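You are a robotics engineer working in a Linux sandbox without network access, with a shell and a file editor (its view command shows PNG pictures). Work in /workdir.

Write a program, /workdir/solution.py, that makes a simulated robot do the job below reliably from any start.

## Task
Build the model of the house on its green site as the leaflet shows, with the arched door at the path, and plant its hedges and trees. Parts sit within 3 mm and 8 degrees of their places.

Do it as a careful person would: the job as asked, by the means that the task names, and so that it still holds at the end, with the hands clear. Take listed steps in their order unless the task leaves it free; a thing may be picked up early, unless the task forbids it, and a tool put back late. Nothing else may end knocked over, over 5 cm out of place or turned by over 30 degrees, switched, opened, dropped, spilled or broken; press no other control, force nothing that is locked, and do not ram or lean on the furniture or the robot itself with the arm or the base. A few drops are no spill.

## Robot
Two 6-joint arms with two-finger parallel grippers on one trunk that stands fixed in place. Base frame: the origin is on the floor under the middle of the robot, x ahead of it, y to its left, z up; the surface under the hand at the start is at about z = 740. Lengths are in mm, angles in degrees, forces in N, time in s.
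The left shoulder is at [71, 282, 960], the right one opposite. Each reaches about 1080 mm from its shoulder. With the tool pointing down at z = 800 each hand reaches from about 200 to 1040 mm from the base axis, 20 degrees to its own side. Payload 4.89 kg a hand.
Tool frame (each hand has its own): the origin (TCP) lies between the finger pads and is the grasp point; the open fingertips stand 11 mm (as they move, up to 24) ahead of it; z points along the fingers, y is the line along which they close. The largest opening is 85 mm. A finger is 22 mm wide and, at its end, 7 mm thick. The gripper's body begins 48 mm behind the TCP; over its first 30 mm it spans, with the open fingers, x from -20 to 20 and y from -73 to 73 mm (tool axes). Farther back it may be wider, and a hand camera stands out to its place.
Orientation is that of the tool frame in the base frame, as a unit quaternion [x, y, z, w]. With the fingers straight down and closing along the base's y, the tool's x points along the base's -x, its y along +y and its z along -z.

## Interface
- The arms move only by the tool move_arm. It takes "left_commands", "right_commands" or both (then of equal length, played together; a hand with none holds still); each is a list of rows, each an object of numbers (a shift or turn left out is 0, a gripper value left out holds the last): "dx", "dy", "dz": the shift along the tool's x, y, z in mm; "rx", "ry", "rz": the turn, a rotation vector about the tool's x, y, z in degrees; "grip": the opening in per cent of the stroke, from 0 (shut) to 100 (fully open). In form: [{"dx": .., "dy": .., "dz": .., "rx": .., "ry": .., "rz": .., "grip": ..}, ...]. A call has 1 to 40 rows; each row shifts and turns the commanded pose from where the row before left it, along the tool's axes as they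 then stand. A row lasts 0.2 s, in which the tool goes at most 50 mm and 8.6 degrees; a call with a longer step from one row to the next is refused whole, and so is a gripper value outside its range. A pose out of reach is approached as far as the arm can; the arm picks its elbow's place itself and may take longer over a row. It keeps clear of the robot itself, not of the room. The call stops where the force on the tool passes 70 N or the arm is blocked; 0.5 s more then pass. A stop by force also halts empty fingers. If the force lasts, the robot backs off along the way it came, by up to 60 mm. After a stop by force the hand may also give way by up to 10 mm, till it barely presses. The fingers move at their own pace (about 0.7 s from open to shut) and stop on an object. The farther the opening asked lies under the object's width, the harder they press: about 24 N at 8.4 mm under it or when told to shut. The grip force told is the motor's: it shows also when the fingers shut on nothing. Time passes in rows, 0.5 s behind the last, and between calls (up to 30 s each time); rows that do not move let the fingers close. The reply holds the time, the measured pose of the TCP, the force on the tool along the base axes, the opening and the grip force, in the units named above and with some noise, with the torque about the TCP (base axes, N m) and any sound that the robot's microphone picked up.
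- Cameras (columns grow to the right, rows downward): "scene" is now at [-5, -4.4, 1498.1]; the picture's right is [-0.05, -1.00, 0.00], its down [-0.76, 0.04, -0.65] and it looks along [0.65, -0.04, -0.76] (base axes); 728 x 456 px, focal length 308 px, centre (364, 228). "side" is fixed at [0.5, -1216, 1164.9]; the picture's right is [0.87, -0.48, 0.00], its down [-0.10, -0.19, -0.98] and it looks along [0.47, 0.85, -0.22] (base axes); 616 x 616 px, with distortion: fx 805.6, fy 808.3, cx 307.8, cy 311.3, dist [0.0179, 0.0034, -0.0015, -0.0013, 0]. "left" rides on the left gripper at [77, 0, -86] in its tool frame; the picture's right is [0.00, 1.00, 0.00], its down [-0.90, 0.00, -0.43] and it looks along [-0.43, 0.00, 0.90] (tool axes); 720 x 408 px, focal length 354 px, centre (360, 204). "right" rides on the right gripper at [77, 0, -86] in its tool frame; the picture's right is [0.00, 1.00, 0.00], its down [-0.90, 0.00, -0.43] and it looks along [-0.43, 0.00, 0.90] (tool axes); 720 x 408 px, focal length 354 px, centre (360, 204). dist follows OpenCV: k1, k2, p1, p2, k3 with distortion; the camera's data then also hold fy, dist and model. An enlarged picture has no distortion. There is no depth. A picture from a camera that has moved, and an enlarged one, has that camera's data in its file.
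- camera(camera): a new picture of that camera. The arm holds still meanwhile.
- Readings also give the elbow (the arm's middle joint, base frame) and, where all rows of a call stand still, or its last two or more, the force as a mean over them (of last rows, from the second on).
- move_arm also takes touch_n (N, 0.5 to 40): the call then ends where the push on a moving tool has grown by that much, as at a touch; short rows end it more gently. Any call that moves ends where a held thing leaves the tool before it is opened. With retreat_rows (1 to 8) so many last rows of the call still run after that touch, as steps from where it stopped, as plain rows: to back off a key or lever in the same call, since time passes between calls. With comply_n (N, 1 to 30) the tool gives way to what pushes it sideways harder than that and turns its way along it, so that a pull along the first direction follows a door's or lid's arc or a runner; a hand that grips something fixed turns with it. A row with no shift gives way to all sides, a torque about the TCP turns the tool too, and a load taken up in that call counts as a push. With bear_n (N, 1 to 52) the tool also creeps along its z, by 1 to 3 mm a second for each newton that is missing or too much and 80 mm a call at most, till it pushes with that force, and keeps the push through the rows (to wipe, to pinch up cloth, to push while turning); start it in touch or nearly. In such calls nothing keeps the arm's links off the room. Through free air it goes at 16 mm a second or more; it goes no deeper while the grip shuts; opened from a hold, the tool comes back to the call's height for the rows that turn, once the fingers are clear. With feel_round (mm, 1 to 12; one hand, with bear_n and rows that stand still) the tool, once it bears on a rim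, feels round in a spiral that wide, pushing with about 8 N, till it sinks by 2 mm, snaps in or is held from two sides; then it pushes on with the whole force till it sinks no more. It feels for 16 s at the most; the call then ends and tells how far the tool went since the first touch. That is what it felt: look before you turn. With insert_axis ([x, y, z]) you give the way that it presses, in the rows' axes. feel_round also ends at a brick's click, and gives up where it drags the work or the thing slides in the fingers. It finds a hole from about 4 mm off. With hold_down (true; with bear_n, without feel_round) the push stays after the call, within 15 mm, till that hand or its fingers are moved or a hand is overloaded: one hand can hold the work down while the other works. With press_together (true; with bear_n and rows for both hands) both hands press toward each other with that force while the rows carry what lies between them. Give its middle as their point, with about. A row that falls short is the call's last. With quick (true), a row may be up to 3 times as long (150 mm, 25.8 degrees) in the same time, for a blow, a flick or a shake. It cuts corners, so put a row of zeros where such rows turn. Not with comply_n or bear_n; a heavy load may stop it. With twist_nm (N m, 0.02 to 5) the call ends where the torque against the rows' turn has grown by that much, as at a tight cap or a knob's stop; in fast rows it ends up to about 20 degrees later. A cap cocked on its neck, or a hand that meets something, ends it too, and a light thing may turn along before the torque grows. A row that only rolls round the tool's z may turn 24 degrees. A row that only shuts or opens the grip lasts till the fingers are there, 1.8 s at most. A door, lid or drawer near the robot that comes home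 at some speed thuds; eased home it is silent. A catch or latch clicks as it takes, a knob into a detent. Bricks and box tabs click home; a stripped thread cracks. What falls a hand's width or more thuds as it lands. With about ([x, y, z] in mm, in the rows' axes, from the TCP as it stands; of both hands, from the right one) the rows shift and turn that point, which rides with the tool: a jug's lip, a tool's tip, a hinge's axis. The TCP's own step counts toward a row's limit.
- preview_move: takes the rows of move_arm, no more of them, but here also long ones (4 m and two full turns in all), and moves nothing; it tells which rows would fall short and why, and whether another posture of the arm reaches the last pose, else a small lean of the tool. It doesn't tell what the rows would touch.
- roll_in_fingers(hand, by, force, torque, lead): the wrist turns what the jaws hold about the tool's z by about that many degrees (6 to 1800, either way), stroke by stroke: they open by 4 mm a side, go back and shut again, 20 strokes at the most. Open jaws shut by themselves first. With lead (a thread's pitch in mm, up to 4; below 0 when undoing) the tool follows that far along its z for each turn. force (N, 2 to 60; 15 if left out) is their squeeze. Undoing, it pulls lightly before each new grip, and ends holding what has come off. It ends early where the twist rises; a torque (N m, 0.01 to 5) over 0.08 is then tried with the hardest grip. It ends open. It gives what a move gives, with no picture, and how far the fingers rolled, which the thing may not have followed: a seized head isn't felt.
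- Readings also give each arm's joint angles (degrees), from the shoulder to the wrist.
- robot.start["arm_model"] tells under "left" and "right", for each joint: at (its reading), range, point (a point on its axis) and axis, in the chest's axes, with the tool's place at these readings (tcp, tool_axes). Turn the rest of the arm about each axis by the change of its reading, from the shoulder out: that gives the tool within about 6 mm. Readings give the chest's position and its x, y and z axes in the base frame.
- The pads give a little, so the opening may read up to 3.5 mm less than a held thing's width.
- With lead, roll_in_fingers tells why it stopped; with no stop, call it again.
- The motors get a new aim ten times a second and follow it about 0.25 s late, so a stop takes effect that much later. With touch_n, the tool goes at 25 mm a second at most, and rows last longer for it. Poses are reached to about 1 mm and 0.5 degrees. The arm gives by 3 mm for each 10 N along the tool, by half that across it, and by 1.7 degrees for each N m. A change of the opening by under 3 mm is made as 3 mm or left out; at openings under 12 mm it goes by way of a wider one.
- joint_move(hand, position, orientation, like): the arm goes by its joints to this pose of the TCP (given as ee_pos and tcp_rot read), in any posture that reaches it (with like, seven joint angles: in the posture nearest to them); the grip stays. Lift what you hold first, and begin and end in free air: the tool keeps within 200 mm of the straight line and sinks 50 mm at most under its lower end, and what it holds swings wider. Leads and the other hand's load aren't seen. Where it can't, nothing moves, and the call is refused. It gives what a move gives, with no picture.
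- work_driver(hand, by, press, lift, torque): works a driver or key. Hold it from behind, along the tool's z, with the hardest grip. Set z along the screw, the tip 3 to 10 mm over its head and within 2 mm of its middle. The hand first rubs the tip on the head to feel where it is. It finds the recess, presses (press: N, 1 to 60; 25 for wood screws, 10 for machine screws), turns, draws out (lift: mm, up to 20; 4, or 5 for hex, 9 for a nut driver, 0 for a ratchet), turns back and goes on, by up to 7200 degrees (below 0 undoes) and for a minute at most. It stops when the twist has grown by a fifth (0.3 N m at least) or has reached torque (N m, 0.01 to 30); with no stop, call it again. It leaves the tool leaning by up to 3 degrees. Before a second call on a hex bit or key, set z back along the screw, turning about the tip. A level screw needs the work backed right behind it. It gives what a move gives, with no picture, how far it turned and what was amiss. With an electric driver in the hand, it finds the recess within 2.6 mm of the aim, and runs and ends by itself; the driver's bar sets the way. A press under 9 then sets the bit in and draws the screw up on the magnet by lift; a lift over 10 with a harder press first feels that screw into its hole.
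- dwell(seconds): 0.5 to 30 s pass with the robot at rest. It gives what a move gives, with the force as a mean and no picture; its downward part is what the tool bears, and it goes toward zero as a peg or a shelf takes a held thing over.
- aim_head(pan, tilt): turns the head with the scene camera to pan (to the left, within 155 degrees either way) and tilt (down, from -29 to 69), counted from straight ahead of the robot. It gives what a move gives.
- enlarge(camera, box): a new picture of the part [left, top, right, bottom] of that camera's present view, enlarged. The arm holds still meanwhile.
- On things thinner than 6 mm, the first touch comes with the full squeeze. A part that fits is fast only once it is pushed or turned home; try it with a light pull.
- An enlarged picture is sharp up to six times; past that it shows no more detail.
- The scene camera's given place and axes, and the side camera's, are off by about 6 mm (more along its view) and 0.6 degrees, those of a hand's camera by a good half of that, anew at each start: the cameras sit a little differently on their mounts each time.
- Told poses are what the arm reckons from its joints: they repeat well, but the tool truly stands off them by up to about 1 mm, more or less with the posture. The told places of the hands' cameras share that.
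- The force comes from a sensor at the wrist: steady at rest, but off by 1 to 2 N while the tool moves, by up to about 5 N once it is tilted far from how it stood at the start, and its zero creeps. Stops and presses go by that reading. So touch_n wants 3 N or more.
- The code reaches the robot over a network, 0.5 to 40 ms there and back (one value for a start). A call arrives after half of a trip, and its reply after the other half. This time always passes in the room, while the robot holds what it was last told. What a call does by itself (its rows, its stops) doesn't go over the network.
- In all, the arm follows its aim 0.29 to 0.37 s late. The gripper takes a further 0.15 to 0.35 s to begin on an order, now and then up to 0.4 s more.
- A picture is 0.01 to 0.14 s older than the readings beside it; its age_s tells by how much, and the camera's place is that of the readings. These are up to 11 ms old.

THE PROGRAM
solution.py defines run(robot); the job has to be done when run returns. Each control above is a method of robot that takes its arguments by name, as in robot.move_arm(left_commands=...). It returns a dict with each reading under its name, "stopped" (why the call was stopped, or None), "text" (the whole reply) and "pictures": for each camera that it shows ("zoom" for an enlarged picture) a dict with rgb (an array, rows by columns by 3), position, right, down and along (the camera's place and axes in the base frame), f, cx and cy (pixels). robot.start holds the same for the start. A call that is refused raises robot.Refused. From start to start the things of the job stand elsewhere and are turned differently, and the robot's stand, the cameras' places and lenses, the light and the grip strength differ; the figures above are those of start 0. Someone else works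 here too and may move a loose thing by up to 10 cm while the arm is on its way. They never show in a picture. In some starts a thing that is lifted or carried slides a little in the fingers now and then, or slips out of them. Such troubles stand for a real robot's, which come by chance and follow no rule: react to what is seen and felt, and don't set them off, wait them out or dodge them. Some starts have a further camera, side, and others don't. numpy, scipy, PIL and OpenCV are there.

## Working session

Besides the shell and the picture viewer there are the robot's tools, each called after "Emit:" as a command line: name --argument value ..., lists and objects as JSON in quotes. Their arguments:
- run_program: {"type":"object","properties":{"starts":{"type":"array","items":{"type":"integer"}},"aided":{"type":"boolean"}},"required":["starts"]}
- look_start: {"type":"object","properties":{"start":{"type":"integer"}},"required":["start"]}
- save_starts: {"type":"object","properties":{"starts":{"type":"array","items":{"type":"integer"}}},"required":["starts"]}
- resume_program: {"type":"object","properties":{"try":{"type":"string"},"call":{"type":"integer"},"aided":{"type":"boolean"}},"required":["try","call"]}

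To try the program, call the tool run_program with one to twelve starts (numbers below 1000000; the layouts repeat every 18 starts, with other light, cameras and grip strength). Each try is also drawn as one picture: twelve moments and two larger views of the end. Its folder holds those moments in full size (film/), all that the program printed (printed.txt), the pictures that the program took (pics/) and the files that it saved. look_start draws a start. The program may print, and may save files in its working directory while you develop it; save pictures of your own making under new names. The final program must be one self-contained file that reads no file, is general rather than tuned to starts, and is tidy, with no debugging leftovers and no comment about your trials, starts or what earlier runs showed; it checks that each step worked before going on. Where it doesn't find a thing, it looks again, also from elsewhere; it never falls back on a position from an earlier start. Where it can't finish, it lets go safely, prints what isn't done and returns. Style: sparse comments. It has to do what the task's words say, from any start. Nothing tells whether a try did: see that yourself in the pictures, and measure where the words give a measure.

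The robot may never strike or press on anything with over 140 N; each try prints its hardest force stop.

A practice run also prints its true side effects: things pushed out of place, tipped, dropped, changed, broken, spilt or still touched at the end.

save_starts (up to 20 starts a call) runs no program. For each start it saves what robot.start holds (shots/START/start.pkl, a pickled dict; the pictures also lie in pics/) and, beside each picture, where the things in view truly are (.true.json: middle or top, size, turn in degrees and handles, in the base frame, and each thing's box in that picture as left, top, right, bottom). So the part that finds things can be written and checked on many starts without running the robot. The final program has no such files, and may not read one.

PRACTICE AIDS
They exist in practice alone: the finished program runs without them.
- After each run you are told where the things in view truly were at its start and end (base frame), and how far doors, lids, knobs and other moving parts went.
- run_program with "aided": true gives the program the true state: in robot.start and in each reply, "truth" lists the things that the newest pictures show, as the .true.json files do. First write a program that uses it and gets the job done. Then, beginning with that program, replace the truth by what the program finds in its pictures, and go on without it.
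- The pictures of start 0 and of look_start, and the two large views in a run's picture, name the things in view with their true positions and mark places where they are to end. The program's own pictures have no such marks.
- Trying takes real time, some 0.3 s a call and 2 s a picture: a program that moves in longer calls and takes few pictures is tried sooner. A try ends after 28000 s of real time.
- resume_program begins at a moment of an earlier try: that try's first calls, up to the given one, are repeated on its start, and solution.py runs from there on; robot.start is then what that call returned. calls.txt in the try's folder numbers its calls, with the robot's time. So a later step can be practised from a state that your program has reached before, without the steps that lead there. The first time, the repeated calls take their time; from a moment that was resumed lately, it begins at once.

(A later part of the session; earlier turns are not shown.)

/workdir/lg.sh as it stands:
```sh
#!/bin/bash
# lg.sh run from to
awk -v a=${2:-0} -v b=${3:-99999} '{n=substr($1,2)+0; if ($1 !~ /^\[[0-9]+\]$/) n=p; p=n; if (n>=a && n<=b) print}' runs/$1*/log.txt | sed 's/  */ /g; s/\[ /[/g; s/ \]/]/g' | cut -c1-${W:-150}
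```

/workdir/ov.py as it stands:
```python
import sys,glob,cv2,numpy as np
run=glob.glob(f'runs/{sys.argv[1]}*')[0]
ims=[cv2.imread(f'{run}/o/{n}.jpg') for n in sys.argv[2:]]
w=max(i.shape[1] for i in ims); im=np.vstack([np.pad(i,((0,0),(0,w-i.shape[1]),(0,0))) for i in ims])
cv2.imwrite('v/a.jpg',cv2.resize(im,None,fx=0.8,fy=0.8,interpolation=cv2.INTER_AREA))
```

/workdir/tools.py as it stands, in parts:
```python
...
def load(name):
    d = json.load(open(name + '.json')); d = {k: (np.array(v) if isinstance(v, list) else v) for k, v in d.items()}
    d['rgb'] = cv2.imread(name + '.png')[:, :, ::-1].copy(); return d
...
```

```bash
cd /workdir; for s in 7 8 10 11; do echo == $s; W=170 ./lg.sh 020_start$s | grep -E "TROUBLE|HUNT|WAY OUT|relay|PUT|STEP 1[5-9]" | head -40; done; cat end.py
```

```text
== 7
[446] TROUBLE it slipped out of the fingers
[456] HUNT 10s roof missing 0 (array([-170. , -266.3, -5.3]), 0, array([0.5, -1.1, 0.5, 0.]))
[510] STEP 15 cypress
[537] STEP 16 round tree
[537] relay 0s left 13.3 [0. 0. 46.] w39 stance 0.0 t45 o55 [-110.5 250.4 52.5]
[542] relay 0s left 13.3 [0. 0. 46.] w39 stance 0.0 t45 o55 [-110.5 250.4 52.5]
[548] TROUBLE it sits badly in the fingers
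[552] PUT DOWN
[562] HUNT 7s round tree missing 0 (array([21.4, -353.5, -6.9]), 76, '')
[565] STEP 16 round tree
[565] relay 0s left 13.3 [0. 0. 46.] w39 stance 0.0 t45 o55 [-110.5 250.4 52.5]
[569] relay 0s left 13.3 [0. 0. 46.] w39 stance 0.0 t45 o55 [-110.5 250.4 52.5]
[575] TROUBLE it sits badly in the fingers
[579] PUT DOWN
[589] HUNT 8s round tree missing 0 (array([21.3, -353.7, -6.8]), 77, '')
[592] STEP 16 round tree
[592] relay 0s left 13.3 [0. 0. 46.] w39 stance 0.0 t45 o55 [-110.5 250.4 52.5]
[596] relay 0s left 13.3 [0. 0. 46.] w39 stance 0.0 t45 o55 [-110.5 250.4 52.5]
[602] TROUBLE it sits badly in the fingers
[606] PUT DOWN
[616] HUNT 7s round tree missing 0 (array([20.7, -354. , -6.8]), 77, '')
[619] STEP 16 round tree
[619] relay 0s left 13.3 [0. 0. 46.] w39 stance 0.0 t45 o55 [-110.5 250.4 52.5]
[623] relay 0s left 13.3 [0. 0. 46.] w39 stance 0.0 t45 o55 [-110.5 250.4 52.5]
[629] TROUBLE it sits badly in the fingers
[633] PUT DOWN
[643] HUNT 7s round tree missing 0 (array([20.6, -353.6, -6.8]), 77, '')
[646] STEP 16 round tree
[646] relay 0s left 13.3 [0. 0. 46.] w39 stance 0.0 t45 o55 [-110.5 250.4 52.5]
[650] relay 0s left 13.3 [0. 0. 46.] w39 stance 0.0 t45 o55 [-110.5 250.4 52.5]
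[656] TROUBLE it sits badly in the fingers
[660] PUT DOWN
[670] HUNT 7s round tree missing 0 (array([21.4, -353.5, -6.8]), 76, '')
[673] STEP 16 round tree
[673] relay 0s left 13.3 [0. 0. 46.] w39 stance 0.0 t45 o55 [-110.5 250.4 52.5]
[677] relay 0s left 13.3 [0. 0. 46.] w39 stance 0.0 t45 o55 [-110.5 250.4 52.5]
[683] TROUBLE it sits badly in the fingers
[687] PUT DOWN
[697] HUNT 7s round tree missing 0 (array([21.2, -352.6, -6.8]), 77, '')
[700] STEP 16 round tree
== 8
[410] TROUBLE it slipped out of the fingers
[420] HUNT 56s short slatted wall missing 0 (array([15.1, 182.5, -3.2]), 84, array([-0.3, -0.6, -1.1, 84.]))
[423] relay 0s right 10.1 [-3.6 0. 27.5] w6 stance 0.0 t65 o22 [-27.5 -268.1 40.1]
[427] relay 0s right 10.1 [-3.6 0. 27.5] w6 stance 0.0 t65 o22 [-27.5 -268.1 40.1]
[433] relay 0s right 9.6 [-3.6 0. 27.5] w6 stance 0.0 t65 o22 [-27.5 -268.1 40.1]
[527] STEP 15 cypress
[564] TROUBLE it cannot be made out in the hand
[568] PUT DOWN
[579] HUNT 9s cypress missing 0 (array([-39.5, -210.7, 24.4]), 0, '')
[582] STEP 15 cypress
[602] TROUBLE it cannot be made out in the hand
[606] PUT DOWN
[617] HUNT 8s cypress missing 0 (array([-39.8, -210.5, 24.4]), 0, '')
[620] STEP 15 cypress
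[640] TROUBLE it cannot be made out in the hand
[644] PUT DOWN
[655] HUNT 8s cypress missing 0 (array([-38.6, -210.6, 24.4]), 0, '')
[658] STEP 15 cypress
[679] TROUBLE it sits badly in the fingers
[683] PUT DOWN
[694] HUNT 25s cypress missing 0 (array([-5.3, -205.2, -11.3]), 90, '')
[697] STEP 15 cypress
[722] STEP 16 round tree
[733] TROUBLE there is no free way
[737] PUT DOWN
[747] HUNT 22s round tree missing 0 (array([-70.2, -359.5, 14.8]), 1, '')
[750] STEP 16 round tree
[759] TROUBLE there is no free way
[763] PUT DOWN
[773] HUNT 8s round tree missing 0 (array([-71.2, -358.9, 14.9]), 1, '')
[776] STEP 16 round tree
[785] TROUBLE there is no free way
[789] PUT DOWN
[799] HUNT 21s round tree missing 0 (array([-71.9, -358.9, 14.8]), 0, '')
[802] STEP 16 round tree
[811] TROUBLE there is no free way
[815] PUT DOWN
[825] HUNT 26s round tree missing 0 (array([-35.2, -367.2, -7.1]), 77, '')
[828] STEP 16 round tree
[838] TROUBLE there is no free way
== 10
[438] TROUBLE it is not where it was
[447] HUNT 9s roof missing 0 (array([-124.7, -303.8, -5.6]), 0, array([0.4, 0.5, -0.8, 0.]))
[502] STEP 15 cypress
[529] STEP 16 round tree
[555] STEP 17 round tree
[557] TROUBLE stopped on the way
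[561] STEP 17 round tree
[586] STEP 18 hedge
[616] STEP 19 hedge
== 11
[93] HUNT 154s staircase missing 1
[101] HUNT 139s staircase missing 1
[109] HUNT 140s staircase missing 1
[116] HUNT 156s staircase missing 0 (array([-258.6, 413.8, 1.3]), 11, array([2.9, 1.4, 0.7, 17.]))
[534] STEP 15 cypress
[561] STEP 16 round tree
[561] relay 0s left 12.5 [0. 0. 46.] w39 stance 0.0 t45 o55 [-120. 252.5 52.5]
[566] relay 0s left 12.5 [0. 0. 46.] w39 stance 0.0 t45 o55 [-120. 252.5 52.5]
[572] relay 0s left 12.5 [0. 0. 46.] w39 stance 0.0 t45 o55 [-120. 252.5 52.5]
[604] STEP 17 round tree
[631] STEP 18 hedge
[644] TROUBLE it slipped out of the fingers
[655] HUNT 14s hedge missing 0 (array([-140.2, 78.1, 8.1]), 90, array([-0.1, 0.4, -0.4, 90.]))
[658] STEP 18 hedge
[687] STEP 19 hedge
[698] TROUBLE the fingers met something
[704] STEP 19 hedge
import sys,glob,cv2,numpy as np
ims=[]
for a in sys.argv[1:]:
  for run in sorted(glob.glob(f'runs/{a}*')):
    fs=sorted(glob.glob(run+'/pics/*.png'),key=lambda f:int(f.split('/')[-1].split('_')[0]))
    im=cv2.imread(fs[-2]); im=(255*(im/255.)**0.75).astype(np.uint8); h,w=im.shape[:2]
    im=cv2.resize(im[:int(h*.78),int(w*.15):int(w*.85)],(640,450),interpolation=cv2.INTER_CUBIC); cv2.putText(im,run[5:],(5,440),0,0.6,(255,0,0),2); ims.append(im)
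while len(ims)%3: ims.append(ims[0]*0)
cv2.imwrite('v/a.jpg',np.vstack([np.hstack(ims[i:i+3]) for i in range(0,len(ims),3)]))
```

```bash
cd /workdir && W=170 ./lg.sh 020_start7 | grep -E "DONE|STEP" | tr '\n' ' ' ; echo; W=190 ./lg.sh 020_start7 325 357;  W=190 ./lg.sh 020_start7 436 486
```

```text
[39] STEP 0 partition [68] DONE 0 [0.5 0.5] [68] STEP 1 staircase [94] DONE 1 [0.2 0.4] [94] STEP 2 stone wall [124] DONE 2 [0.5 0.2] [124] STEP 3 arched wall [154] DONE 3 [0.1 0.2] [154] STEP 4 tall glazed wall [192] DONE 4 [1.1 1.8] [192] STEP 5 short white wall [226] DONE 5 [0.2 0.3] [226] STEP 6 column [252] DONE 6 [0.4 0.2] [252] STEP 7 column [278] DONE 7 [0.4 0.2] [278] STEP 8 canopy floor [305] DONE 8 [0.7 0.1] [305] STEP 9 long slatted wall [336] DONE 9 [0.5 0.4] [336] STEP 10 long slatted wall [366] DONE 10 [0.4 0.2] [366] STEP 11 low glazed wall [400] DONE 11 [0.6 0.7] [400] STEP 12 short slatted wall [434] DONE 12 [0.9 0.3] [434] STEP 13 roof [459] STEP 13 roof [484] DONE 13 [0.4 0.3] [484] STEP 14 chimney [510] DONE 14 [0.3 0.4] [510] STEP 15 cypress [537] DONE 15 [0.4 0.3] [537] STEP 16 round tree [565] STEP 16 round tree [592] STEP 16 round tree [619] STEP 16 round tree [646] STEP 16 round tree [673] STEP 16 round tree [700] STEP 16 round tree 
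[325] send l 10 14 miss [-0.5 -0.6 -0.3] [0. 0.1 0.4] F [0.1 -0.4 -0.5] T [4 2 1] w 6.0 
[326] send l 3 14 miss [-0.4 -0.2 0.4] [-0.1 0.2 0.4] F [0.5 -1.1 -0.4] T [7 8 -1] w 6.0 
[327] send l 4 14 miss [-0.2 0.4 0.1] [-0.2 -0.2 0.4] F [0.1 0.1 -0.2] T [-1 3 1] w 6.0 
[328] send l 3 8 miss [-0.3 -0. 1.9] [-0. -0.1 0.5] F [0.5 1.5 2.4] T [4 7 -1] w 6.0 
[331] measure 0.97/0.69 3 [50.6 -0.1 60.8 -0.5 0.5 -89.6] [-0.3 -0.1 52.7 0. -0. 0.3] [0.3 -0.8 -0.2 1.]
[331] in hand [0.1 0.5 0.6 0.7 0. -0.1]
[332] grip 14 14.0 [0. 0.3 0.] 
[333] send l 8 miss [-0.4 -0.5 0.] [-0. -0.1 0.5] F [0.1 -0.5 -0.8] T [4 1 0] w 14.0 
[336] measure 0.96/0.67 3 [50.6 -0.4 60.8 -0.1 -0.1 -89.6] [-0.4 -0.3 52.8 0. -0. 0.3] [1. -0. -0.3 0.]
[336] DONE 9 [0.5 0.4]
[336] STEP 10 long slatted wall
[336] plan 0s left 12.2 [0. 0. 27.] w6 stance -0.1 t1 o16
[337] grip 85 85.2 [0.2 -0.5 -0.7] 
[338] send l 8 miss [-1.4 -0.8 0.5] [0. 0.3 0.3] F [-0.1 -1. -0.5] T [15 -2 -1] w 85.2 
[341] inspect 1s [-65.5 241.8 -19.2 0.3 -0.3 -90.] [0.5 -0.9 -0.3 0.]
[341] plan 0s left 12.0 [0. 0. 27.] w6 stance -0.3 t0 o16
[342] grip 16 16.5 [-0.1 -1.1 -0.3] 
[343] send l 3 miss [0.1 -0.1 0.6] [-0.1 -0.3 0.2] F [-0.4 -0.7 -0.6] T [11 -6 0] w 16.5 
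[344] send l 16 6 miss [0.1 -0. -0.8] [-0.1 0.4 -0.3] F [-0.1 -1.2 0.] T [18 -2 1] w 16.5 
[345] send l 1 miss [0.1 0.1 -0.7] [-0.1 0.4 -0.3] F [-0.2 -1.2 0.] T [19 -3 0] w 16.5 
[346] grip 0 6.0 [-1. -1.3 0.1] 
[347] send l 7 miss [0.1 0.1 -0.6] [-0.1 0.4 -0.3] F [-0.3 -0.8 -1.3] T [11 -2 -1] w 6.0 
[348] send l 19 miss [-1.4 0.1 -0.6] [-0.1 0. -0.2] F [-0.3 -0.4 -0.3] T [4 -3 -1] w 6.0 
[351] measure 0.96/0.79 3 [-51.9 -0.1 93.9 0.5 -0.5 -89.9] [-0.4 -0.3 52.7 0. -0.1 0.3] [0.1 -0.8 -0.2 0.]
[351] in hand [0.4 0.3 -1.2 -0.7 -0. -0.]
[352] send l 10 14 miss [-0.5 0.6 -0.1] [0.1 0.3 0.1] F [0. -0.6 0.1] T [7 1 1] w 6.0 
[353] send l 3 14 miss [0. -0.5 0.5] [-0.1 0.3 0.1] F [-0.2 -1. 0.9] T [6 -1 -1] w 6.0 
[354] send l 2 14 miss [0.5 0.4 -0.1] [0.1 0.3 0.1] F [0. -0.6 -0.2] T [10 -2 2] w 6.0 
[355] send l 10 14 miss [0.1 -0.1 0.1] [0. -0. -0.1] F [-0.3 -1.1 -0.8] T [15 -4 -2] w 6.0 
[356] send l 3 14 miss [0. 0.5 -0.2] [0.1 0.1 -0.1] F [-0.3 0. -0.6] T [8 0 -1] w 6.0 
[357] send l 4 14 miss [-0.6 -0.2 -0.1] [0.2 0.1 -0.2] F [0. -1. -0.8] T [12 1 -1] w 6.0 
[436] send l 15 miss [1.6 -0.4 0.2] [0. -0.1 0.4] F [-0.7 -0.1 0.6] T [2 -8 1] w 85.2 
[439] inspect 1s [-170.1 -272. -21.8 -0.1 -0.2 0.] [0.4 -0.7 0.6 0.]
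[439] plan 0s left 13.2 [0. 0. 17.] w36 stance -0.3 t0 o46
[440] grip 46 46.5 [-0.7 -0.6 0.4] 
[441] send l 3 miss [0.8 -0.3 0.2] [-0.1 0.1 -0.2] F [0. -0.6 0.5] T [8 0 0] w 46.5 
[442] send l 16 6 miss [0.2 -0.2 -0.6] [-0.1 0.1 -0.2] F [-0.3 -1. 0.5] T [16 -3 0] w 46.5 
[443] send l 1 miss [0.3 -0.3 -0.4] [-0.1 0.1 -0.2] F [-0.1 -1.1 0.4] T [19 -1 0] w 46.5 
[444] grip 0 36.0 [-0.5 -0.6 0.6] 
[445] send l 8 miss [0.4 -0.1 -0.9] [-0.1 0.1 -0.2] F [-0.4 -0.3 -1.7] T [5 -4 -1] w 36.0 
[446] TROUBLE it slipped out of the fingers
[447] send l 18 miss [-0.4 -0.1 0.9] [0. -0.1 -0.2] F [-0.2 0. -0.1] T [0 -1 2] w 0.0 
[448] grip 85 85.2 [-0.1 0.1 0.1] 
[452] send r 14 miss [-0. 0.6 -0.6] [-0. -0. -0.1] F [-1.2 -0.9 0.8] T [8 -17 -5] w 85.2 
[454] send r 15 miss [0.2 -0.2 0.2] [-0. 0.2 -0.1] F [0.1 -0.2 0.2] T [2 2 -5] w 85.2 
[456] send r 6 miss [-0.8 -0.7 0.] [-0. -0.2 -0.1] F [1.4 -0.8 0.7] T [5 15 1] w 85.2 
[456] HUNT 10s roof missing 0 (array([-170. , -266.3, -5.3]), 0, array([0.5, -1.1, 0.5, 0.]))
[459] SURVEY 2s missing []
[459] STEP 13 roof
[459] plan 0s left 13.8 [0. 0. 17.] w28 stance 0.1 t0 o38
[460] send l 19 miss [1.3 0.1 -0.5] [0.1 -0.2 0.1] F [-0.2 -0.2 -0.1] T [3 -2 2] w 85.2 
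[463] inspect 1s [-170.3 -264.9 -21.6 -1.6 -0.2 -0.6] [0.2 0.8 0.7 0.]
[463] plan 0s left 13.5 [0. 0. 17.] w28 stance -0.3 t2 o38
[464] grip 38 38.0 [-0.1 -0.1 0.] 
[465] send l 3 miss [0.5 -0.5 0.5] [0.1 0.2 0.2] F [-0.5 -0.5 -0.2] T [8 -8 -1] w 38.0 
[466] send l 16 6 miss [0. -0.5 -0.8] [-0.3 -0.1 -0.4] F [-0.5 -0.9 0.3] T [15 -8 1] w 38.0 
[467] send l 1 miss [0. -0.5 -0.7] [-0.3 -0.1 -0.4] F [-0.3 -0.9 0.1] T [14 -4 1] w 38.0 
[468] grip 0 28.0 [-0.5 -0.5 0.6] 
[469] send l 8 miss [0.1 -0.5 -0.5] [-0.3 0. -0.4] F [-0.2 -0.1 -1.6] T [1 -1 -4] w 28.0 
[470] send l 20 miss [0.8 0.1 -1.7] [-0.3 -0.2 -0.2] F [-0.4 -0.2 -1.3] T [3 -8 1] w 28.0 
[473] measure 0.95/0.83 3 [1.7 -1.3 141.2 1.7 -0.2 0.4] [0.2 -0.8 52.8 -0.1 -0. 0.2] [1. -0.5 -0.4 2.]
[473] in hand [-1.6 0.8 -0.2 0. 1.9 -0.5]
[474] send l 7 10 miss [-0.1 -0.1 -0.] [-0. 0.2 0.1] F [-0.1 -0.4 -0.9] T [8 -1 1] w 28.0 
[475] send l 4 7 miss [0.2 -0.3 -0.] [-0. 0.2 0.1] F [-0.3 -0.5 -0.9] T [12 -5 1] w 28.0 
[476] send l 2 8 miss [0.4 0. 1.5] [-0.1 -0. -0.] F [-0.2 -0.8 2.7] T [8 -9 5] w 28.0 
[479] measure 0.95/0.80 3 [0.2 -0.2 110. -0. -0.1 -0.1] [0.1 -0.8 52.7 0. -0. 0.1] [0.6 0.1 0.4 0.]
[479] in hand [-0.2 -0.2 -0.2 -0. 0.1 0.1]
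[480] grip 36 36.5 [-0.3 -0.4 0.3] 
[481] send l 8 miss [-0.1 -0. -0.1] [-0.1 -0. -0.2] F [0.1 -0.5 -0.6] T [7 0 -1] w 36.5 
[484] measure 0.96/0.82 3 [-0.1 0.1 110. 0. -0.2 -0.3] [0.1 -0.7 52.8 0.1 -0.1 0.1] [0.2 -0.6 -0.6 0.]
[484] DONE 13 [0.4 0.3]
[484] STEP 14 chimney
[484] plan 0s left 7.4 [0. 0. 19.] w18 stance -0.3 t2 o28
[485] grip 85 85.2 [0.1 -0.6 -0.5] 
[486] send l 10 miss [-0.5 -0.4 0.4] [0.1 0.3 -0.1] F [-0.4 -0.9 -0.2] T [15 -5 -1] w 85.2 
```

```bash
cd /workdir && python3 - <<'E'
import pickle,numpy as np
f=open('runs/020_start7/replies.pkl','rb');n=-1;last=None
while True:
    try: r=pickle.load(f)
    except EOFError: break
    n+=1
    for t in r.get('truth') or []:
        if t['name']=='long slatted wall' and t['centre'][0]>830 and t['centre'][2]>850:
            k=(tuple(np.round(t['centre'],0)),t['tilt'])
            if k!=last: print(n,t['centre'],t['tilt'],t['yaw'])
            last=k
E
python3 end.py 020
```

```text
318 [851.0, 51.0, 894.0] 0 -90.0
322 [847.0, 48.0, 877.0] 12 -90.0
323 [848.0, 48.0, 872.0] 12 -90.0
324 [845.0, 48.0, 871.0] 12 -90.0
325 [850.0, 48.0, 868.0] 3 -90.0
326 [851.0, 52.0, 868.0] 3 -89.0
327 [851.0, 51.0, 864.0] 1 -89.0
328 [851.0, 50.0, 862.0] 1 -90.0
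332 [850.0, 49.0, 862.0] 0 -90.0
353 [851.0, 49.0, 862.0] 0 -90.0
354 [850.0, 49.0, 862.0] 0 -90.0
355 [849.0, 49.0, 862.0] 0 -90.0
357 [849.0, 48.0, 862.0] 0 -89.0
358 [850.0, 49.0, 862.0] 0 -90.0
362 [851.0, 49.0, 862.0] 0 -90.0
387 [851.0, 49.0, 862.0] 1 -90.0
390 [853.0, 48.0, 862.0] 7 -90.0
391 [853.0, 49.0, 862.0] 5 -89.0
396 [853.0, 50.0, 862.0] 5 -90.0
411 [853.0, 50.0, 862.0] 6 -90.0
424 [853.0, 50.0, 862.0] 7 -90.0
425 [853.0, 49.0, 862.0] 7 -90.0
426 [854.0, 49.0, 862.0] 7 -90.0
501 [854.0, 49.0, 862.0] 6 -90.0
502 [854.0, 49.0, 862.0] 7 -90.0
```

View /workdir/v/a.jpg

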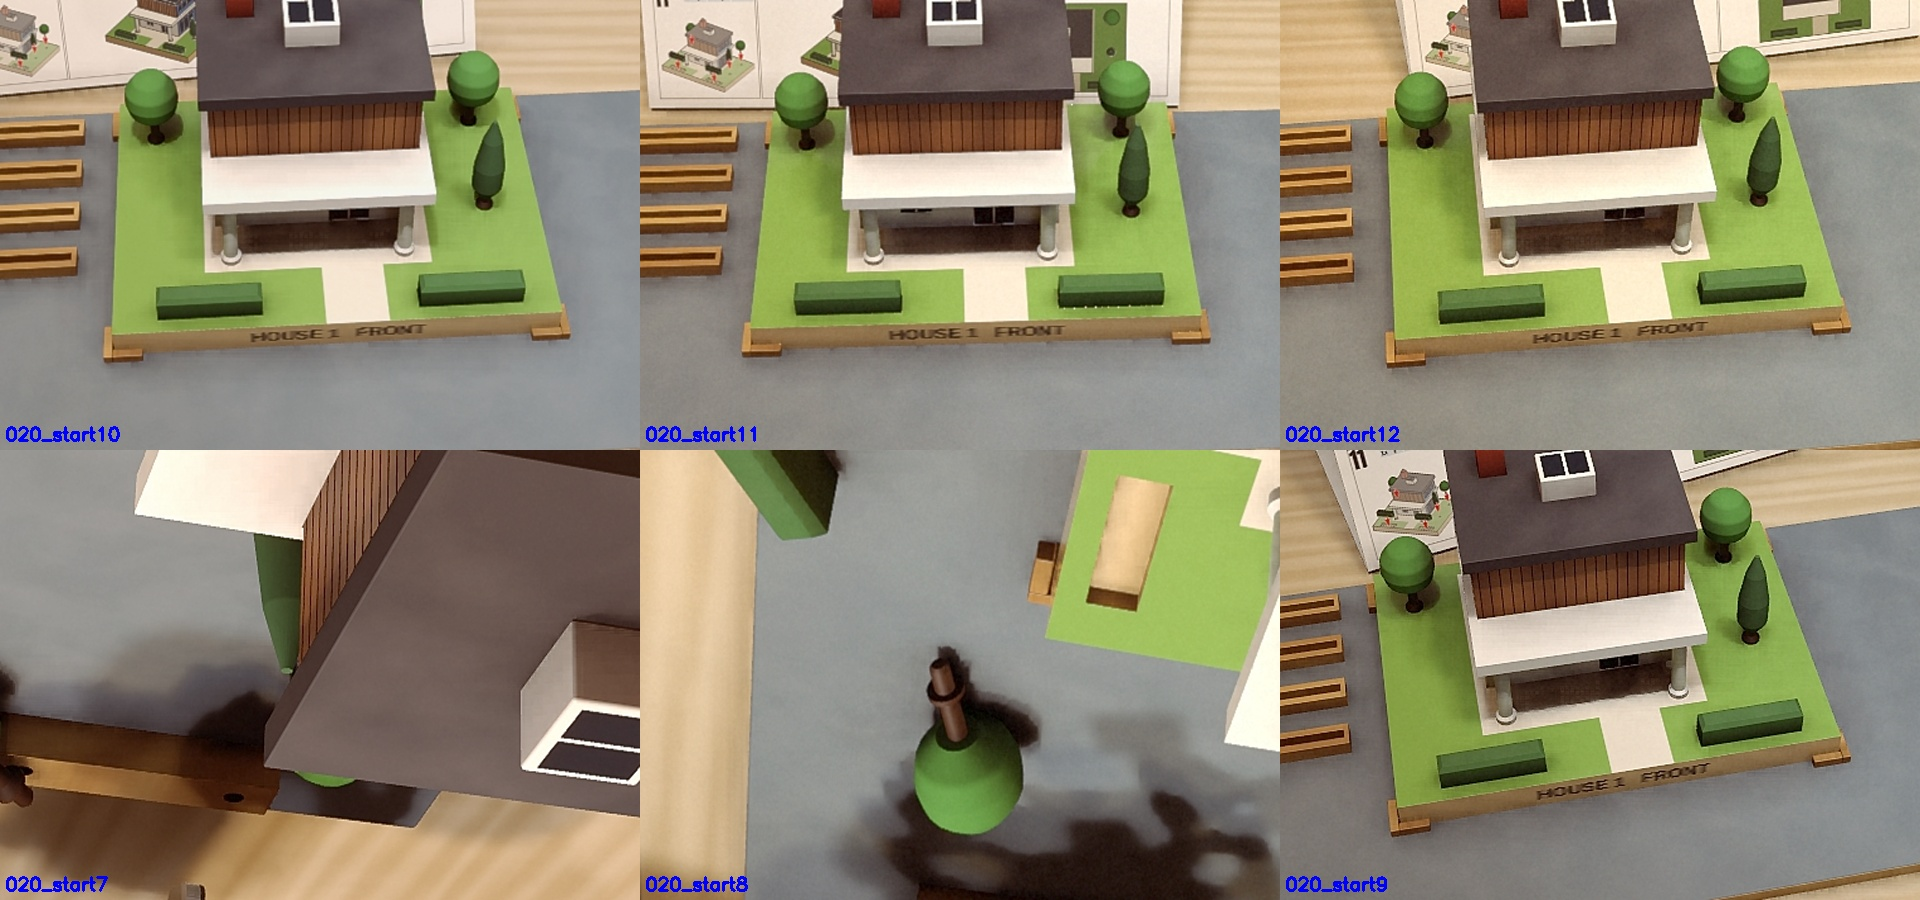

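```bash
cd /workdir && W=190 ./lg.sh 020_start7 378 396; W=190 ./lg.sh 020_start7 414 430; cat > lean.py <<'E'
import pickle,numpy as np,sys,glob
for run in sorted(sum((glob.glob(f'runs/{a}*') for a in sys.argv[1:]),[])):
    f=open(run+'/replies.pkl','rb');n=-1;ev=[];seated={}
    while True:
        try: r=pickle.load(f)
        except EOFError: break
        n+=1
        for t in r.get('truth') or []:
            if ('wall' in t['name'] or t['name']=='partition') and (abs(t['centre'][2]-862)<1.1 or abs(t['centre'][2]-799)<1.1 or (t['name']=='partition' and abs(t['centre'][2]-795)<1.1)):
                k=(t['name'],round(t['centre'][0]/30) if 'long' in t['name'] else 0)
                if t['tilt']==0: seated[k]=0
                elif k in seated and t['tilt']>=3 and t['tilt']!=seated[k]: ev.append(f"{n}:{t['name'][:8]}:{t['tilt']}"); seated[k]=t['tilt']
    print(run,*ev[:14])
E
python3 lean.py 016 017 018 020
```

```text
[378] send l 22 miss [-0.8 0.2 0.6] [-0. 0.1 -0.2] F [-0.3 -0.4 -0.4] T [6 -1 -1] w 6.0 
[381] measure 0.97/0.79 3 [-1.4 -67.4 143.9 -0. 1. 0.2] [-0.2 -0.5 52.7 0. 0.1 0.2] [0.5 -0.1 -0.2 0.]
[381] in hand [-0.3 -0. -1.5 0. 1. -0.1]
[382] send l 7 14 miss [0.1 0.5 0.7] [-0.3 0. 0.1] F [-1.1 -0.8 -0.1] T [12 -16 2] w 6.0 
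[383] send l 4 14 miss [0.6 0.2 0.4] [-0.3 0. 0.1] F [-0.7 -0.4 0.1] T [7 -9 1] w 6.0 
[384] send l 3 14 miss [0.3 -0.1 0.4] [-0.3 0. 0.1] F [-0.2 -0.5 -0.3] T [10 -3 -1] w 6.0 
[385] send l 4 14 miss [0.5 0.5 0.9] [-0.4 -0.3 -0.] F [-0.4 -0.8 0.] T [11 -4 0] w 6.0 
[386] send l 3 14 miss [0.2 0.1 1.] [-0.4 -0.3 -0.] F [-0.4 -0.7 0.1] T [12 -4 -1] w 6.0 
[387] send l 10 14 miss [1. 0.1 0.7] [-0. -0.3 -0.] F [-0.4 -0.9 -0.3] T [11 -3 0] w 6.0 
[388] send l 3 14 miss [0.8 0.1 1.5] [-0. -0.2 -0.] F [-0.7 -1.4 1.9] T [14 -4 -1] w 6.0 
[389] send l 2 14 miss [1. 0.4 0.5] [-0. -0.3 -0.] F [-0.9 -0.3 0.3] T [11 -10 -5] w 6.0 
[390] send l 10 14 miss [1.2 -0.1 0.7] [-0.4 -0. 0.1] F [-0.5 -1. -0.4] T [20 -6 0] w 6.0 
[391] send l 3 14 miss [0.8 -0.1 0.3] [-0.1 -0.3 -0.] F [-0.4 -1. 0.] T [15 -6 -2] w 6.0 
[392] send l 3 8 miss [1. -0.2 2.4] [-0.2 -0.1 0.3] F [0. -1.5 2.9] T [2 13 3] w 6.0 
[395] measure 0.95/0.71 3 [0.4 -67.7 61.7 -0.4 -0.1 0.4] [-0.1 -0.7 52.5 0.1 -0. 0.5] [0.8 -0.2 0.6 1.]
[395] in hand [0.7 -0.2 0.1 0.2 0. -0.1]
[396] grip 14 14.0 [-0.7 -0.9 -0.3] 
[415] measure 0.95/0.87 3 [2. 67.1 143.5 0.4 -0.2 0.7] [-0. -0.2 52.8 0. 0.1 0.4] [1.3 0.2 0.4 0.]
[415] in hand [-1.5 -0.1 -1.9 -0.4 -0.3 -0.2]
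[416] send l 7 14 miss [-0.1 0.6 0.4] [-0.2 0.2 0.2] F [0. -0.8 0.3] T [11 1 -1] w 6.0 
[417] send l 4 14 miss [-0.4 0.7 -0.3] [-0.2 0.2 0.2] F [-0.4 -0.6 0.1] T [8 -6 1] w 6.0 
[418] send l 3 14 miss [0.5 0. -0.4] [-0.2 0.2 0.2] F [-0.6 -0.7 -0.1] T [10 -5 -1] w 6.0 
[419] send l 4 14 miss [-0.7 -0. -0.4] [0. -0.3 0.2] F [-0.3 -0.5 -0.1] T [7 -4 2] w 6.0 
[420] send l 3 14 miss [0.3 -0.8 -0.6] [0. -0.3 0.2] F [-0.6 -0.5 0.6] T [7 -9 -2] w 6.0 
[421] send l 10 14 miss [0.4 -0. -0.4] [-0.2 0.1 0.5] F [-0.1 -0.4 0.3] T [9 -1 1] w 6.0 
[422] send l 3 14 miss [-0.2 -0.1 0.6] [-0.2 0.2 0.3] F [-0.2 0. 2.6] T [9 8 -1] w 6.0 
[423] send l 2 14 miss [0.2 -0. -0.6] [-0.2 0. 0.5] F [0.1 -0.9 0.] T [8 4 3] w 6.0 
[424] send l 10 14 miss [0.5 -0.2 -0.1] [0. -0.2 0.1] F [-0.2 -0.7 0.1] T [9 -3 -3] w 6.0 
[425] send l 3 14 miss [0.4 -0.5 -0.4] [0.1 0.1 0.1] F [-0.6 -0.3 0.] T [7 -7 1] w 6.0 
[426] send l 3 8 miss [0.4 -0.7 1.8] [0.2 0.1 0.1] F [-0.8 -0.2 4.3] T [12 -1 6] w 6.0 
[429] measure 0.81/0.78 3 [-6.3 66.5 60.8 0.3 -0.1 0.2] [-0. -0.8 52.7 0. -0. 0.3] [-6. -0.3 -0.3 0.]
[429] in hand [6.7 -0.1 0.5 -0.2 -0.2 -0.1]
[430] grip 14 14.0 [-0.6 -0.8 0.2] 
runs/016_start1
runs/016_start4 203:stone wa:3
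runs/017_start2 174:stone wa:5 343:arched w:3
runs/017_start3 200:stone wa:4 360:stone wa:3 363:stone wa:4 395:long sla:3 396:long sla:7 399:long sla:6 400:stone wa:5 401:stone wa:4 426:long sla:4 427:long sla:6 429:stone wa:6 429:long sla:7 433:stone wa:5 474:stone wa:3
runs/017_start5 378:long sla:6
runs/017_start6
runs/018_start2 180:stone wa:6
runs/018_start3 420:long sla:4 421:long sla:7
runs/018_start5
runs/018_start6 222:stone wa:5 224:stone wa:6 225:stone wa:5
runs/020_start10 212:stone wa:3 387:long sla:3 388:long sla:7 389:long sla:4 390:long sla:3
runs/020_start11
runs/020_start12 177:arched w:3
runs/020_start7 390:long sla:7 391:long sla:5 411:long sla:6 424:long sla:7 501:long sla:6 502:long sla:7
runs/020_start8 385:long sla:5 387:long sla:7
runs/020_start9 214:arched w:5 215:arched w:3
```

```bash
cd /workdir && W=170 ./lg.sh 020_start7 537 575; python3 ov.py 020_start7 541 548 575
```

```text
[537] measure 0.86/0.83 3 [-44.7 -122. -10.8 -0.2 0.1 44.9] 
[537] DONE 15 [0.4 0.3]
[537] STEP 16 round tree
[537] relay 0s left 13.3 [0. 0. 46.] w39 stance 0.0 t45 o55 [-110.5 250.4 52.5]
[537] plan 16s right 8.5 [14. 0. 53.] w39 stance 0.6 t4 o49
[538] grip 85 85.2 [-0.1 -0.5 -0.6] 
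[539] send r 8 miss [-1.1 -0.5 0.4] [0.2 -0.1 -0.2] F [-0.7 -0.8 0.3] T [12 -7 -1] w 85.2 
[542] inspect 2s [18.5 -435.7 1.4 -96. -2. -14.5] 
[542] relay 0s left 13.3 [0. 0. 46.] w39 stance 0.0 t45 o55 [-110.5 250.4 52.5]
[542] plan 16s right 10.0 [14. 0. 53.] w39 stance 2.1 t6 o49
[543] grip 49 49.2 [-0.6 -0.6 0.1] 
[544] send r 3 miss [-0.4 0.6 0.1] [-0.1 0. 0.1] F [-1. -0.5 0.5] T [9 -13 1] w 49.2 
[545] send r 16 6 miss [0.4 0.1 -0.7] [0. -0. 0.1] F [-0.5 -0.7 0.6] T [13 -6 1] w 49.2 
[546] send r 1 miss [0.4 0.2 -0.6] [0. -0. 0.1] F [-0.3 -0.6 0.6] T [11 -2 1] w 49.2 
[547] grip 0 38.5 [-0.5 -1. 0.5] 
[548] send r 8 miss [0. 0.3 -0.9] [0. -0. 0.1] F [-0.6 -0.5 -0.6] T [9 -7 -4] w 38.5 
[548] TROUBLE it sits badly in the fingers
[549] send r 12 miss [0.1 0.4 -0.7] [0.1 -0.2 -0.] F [0.7 -0.5 -0.2] T [7 7 -3] w 38.5 
[550] send r 24 4 miss [0.2 0.4 38.3] [0. -0. -0.] F [0.9 -0.5 1.3] T [4 9 -1] w 38.5 STOP the force on the tool changed by as much as was asked; the 
[551] grip 54 54.0 [1. -0.8 0.4] 
[552] send r 8 miss [-0.2 -0.4 -0.4] [0. 0. 0.] F [0.3 -0.3 -0.3] T [6 2 -6] w 54.0 
[552] PUT DOWN
[553] send r 11 20 miss [-0.2 -0.3 -0.4] [0. 0. 0.] F [1.2 -0.7 0.3] T [10 13 -2] w 54.0 
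[554] send r 9 miss [-0.2 -0.6 0.4] [0.1 0.1 0.] F [1.9 -0.1 0.2] T [1 18 2] w 54.0 
[555] grip 85 84.8 [1.9 0. 0.3] 
[558] send r 14 miss [0.5 0.5 -0.2] [0.1 -0.1 0.2] F [-1.2 -0.6 0.6] T [5 -16 -5] w 84.8 
[560] send r 15 miss [-0.3 -0.9 0.8] [-0.2 0.3 -0.1] F [0.5 0.1 0.5] T [-5 8 -4] w 84.8 
[562] send r 8 miss [-0.4 0.7 -0.8] [-0.1 -0.1 -0.3] F [1.8 -1.1 0.7] T [12 20 5] w 84.8 
[562] HUNT 7s round tree missing 0 (array([21.4, -353.5, -6.9]), 76, '')
[565] SURVEY 1s missing []
[565] STEP 16 round tree
[565] relay 0s left 13.3 [0. 0. 46.] w39 stance 0.0 t45 o55 [-110.5 250.4 52.5]
[565] plan 18s right 11.2 [14. 0. 53.] w39 stance 3.2 t14 o49
[566] send r 10 miss [0.9 0.1 -0.1] [-0. -0.1 -0.1] F [-0.1 -0.6 0.] T [9 -4 -8] w 84.8 
[569] inspect 2s [17.2 -389.5 -14.9 -77.2 6.8 -2.6] 
[569] relay 0s left 13.3 [0. 0. 46.] w39 stance 0.0 t45 o55 [-110.5 250.4 52.5]
[569] plan 18s right 11.2 [14. 0. 53.] w39 stance 3.3 t12 o49
[570] grip 49 48.8 [-0.6 -0.9 0.4] 
[571] send r 3 miss [-0.2 0.2 -0.] [0.1 -0.1 0.4] F [-0.1 -0.3 0.2] T [5 -3 -5] w 48.8 
[572] send r 15 6 miss [0.3 0.3 0.3] [0.1 -0.2 -0.1] F [0. -0.6 0.] T [8 0 -4] w 48.8 
[573] send r 1 miss [0.3 0.3 0.5] [0.1 -0.2 -0.1] F [0.3 -0.6 0.3] T [8 5 -3] w 48.8 
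[574] grip 0 38.5 [0.1 -0.6 0.5] 
[575] send r 7 miss [-0.1 0.2 0.3] [0.1 -0.2 -0.1] F [0.6 -0.4 -0.6] T [8 6 -4] w 38.5 
[575] TROUBLE it sits badly in the fingers[ WARN:0@0.017] global loadsave.cpp:275 findDecoder imread_('runs/020_start7/o/541.jpg'): can't open/read file: check file path/integrity
[ WARN:0@0.017] global loadsave.cpp:275 findDecoder imread_('runs/020_start7/o/548.jpg'): can't open/read file: check file path/integrity
[ WARN:0@0.017] global loadsave.cpp:275 findDecoder imread_('runs/020_start7/o/575.jpg'): can't open/read file: check file path/integrity
Traceback (most recent call last):
  File "/workdir/ov.py", line 4, in <module>
    w=max(i.shape[1] for i in ims); im=np.vstack([np.pad(i,((0,0),(0,w-i.shape[1]),(0,0))) for i in ims])
  File "/workdir/ov.py", line 4, in <genexpr>
    w=max(i.shape[1] for i in ims); im=np.vstack([np.pad(i,((0,0),(0,w-i.shape[1]),(0,0))) for i in ims])
          ^^^^^^^
AttributeError: 'NoneType' object has no attribute 'shape'
```

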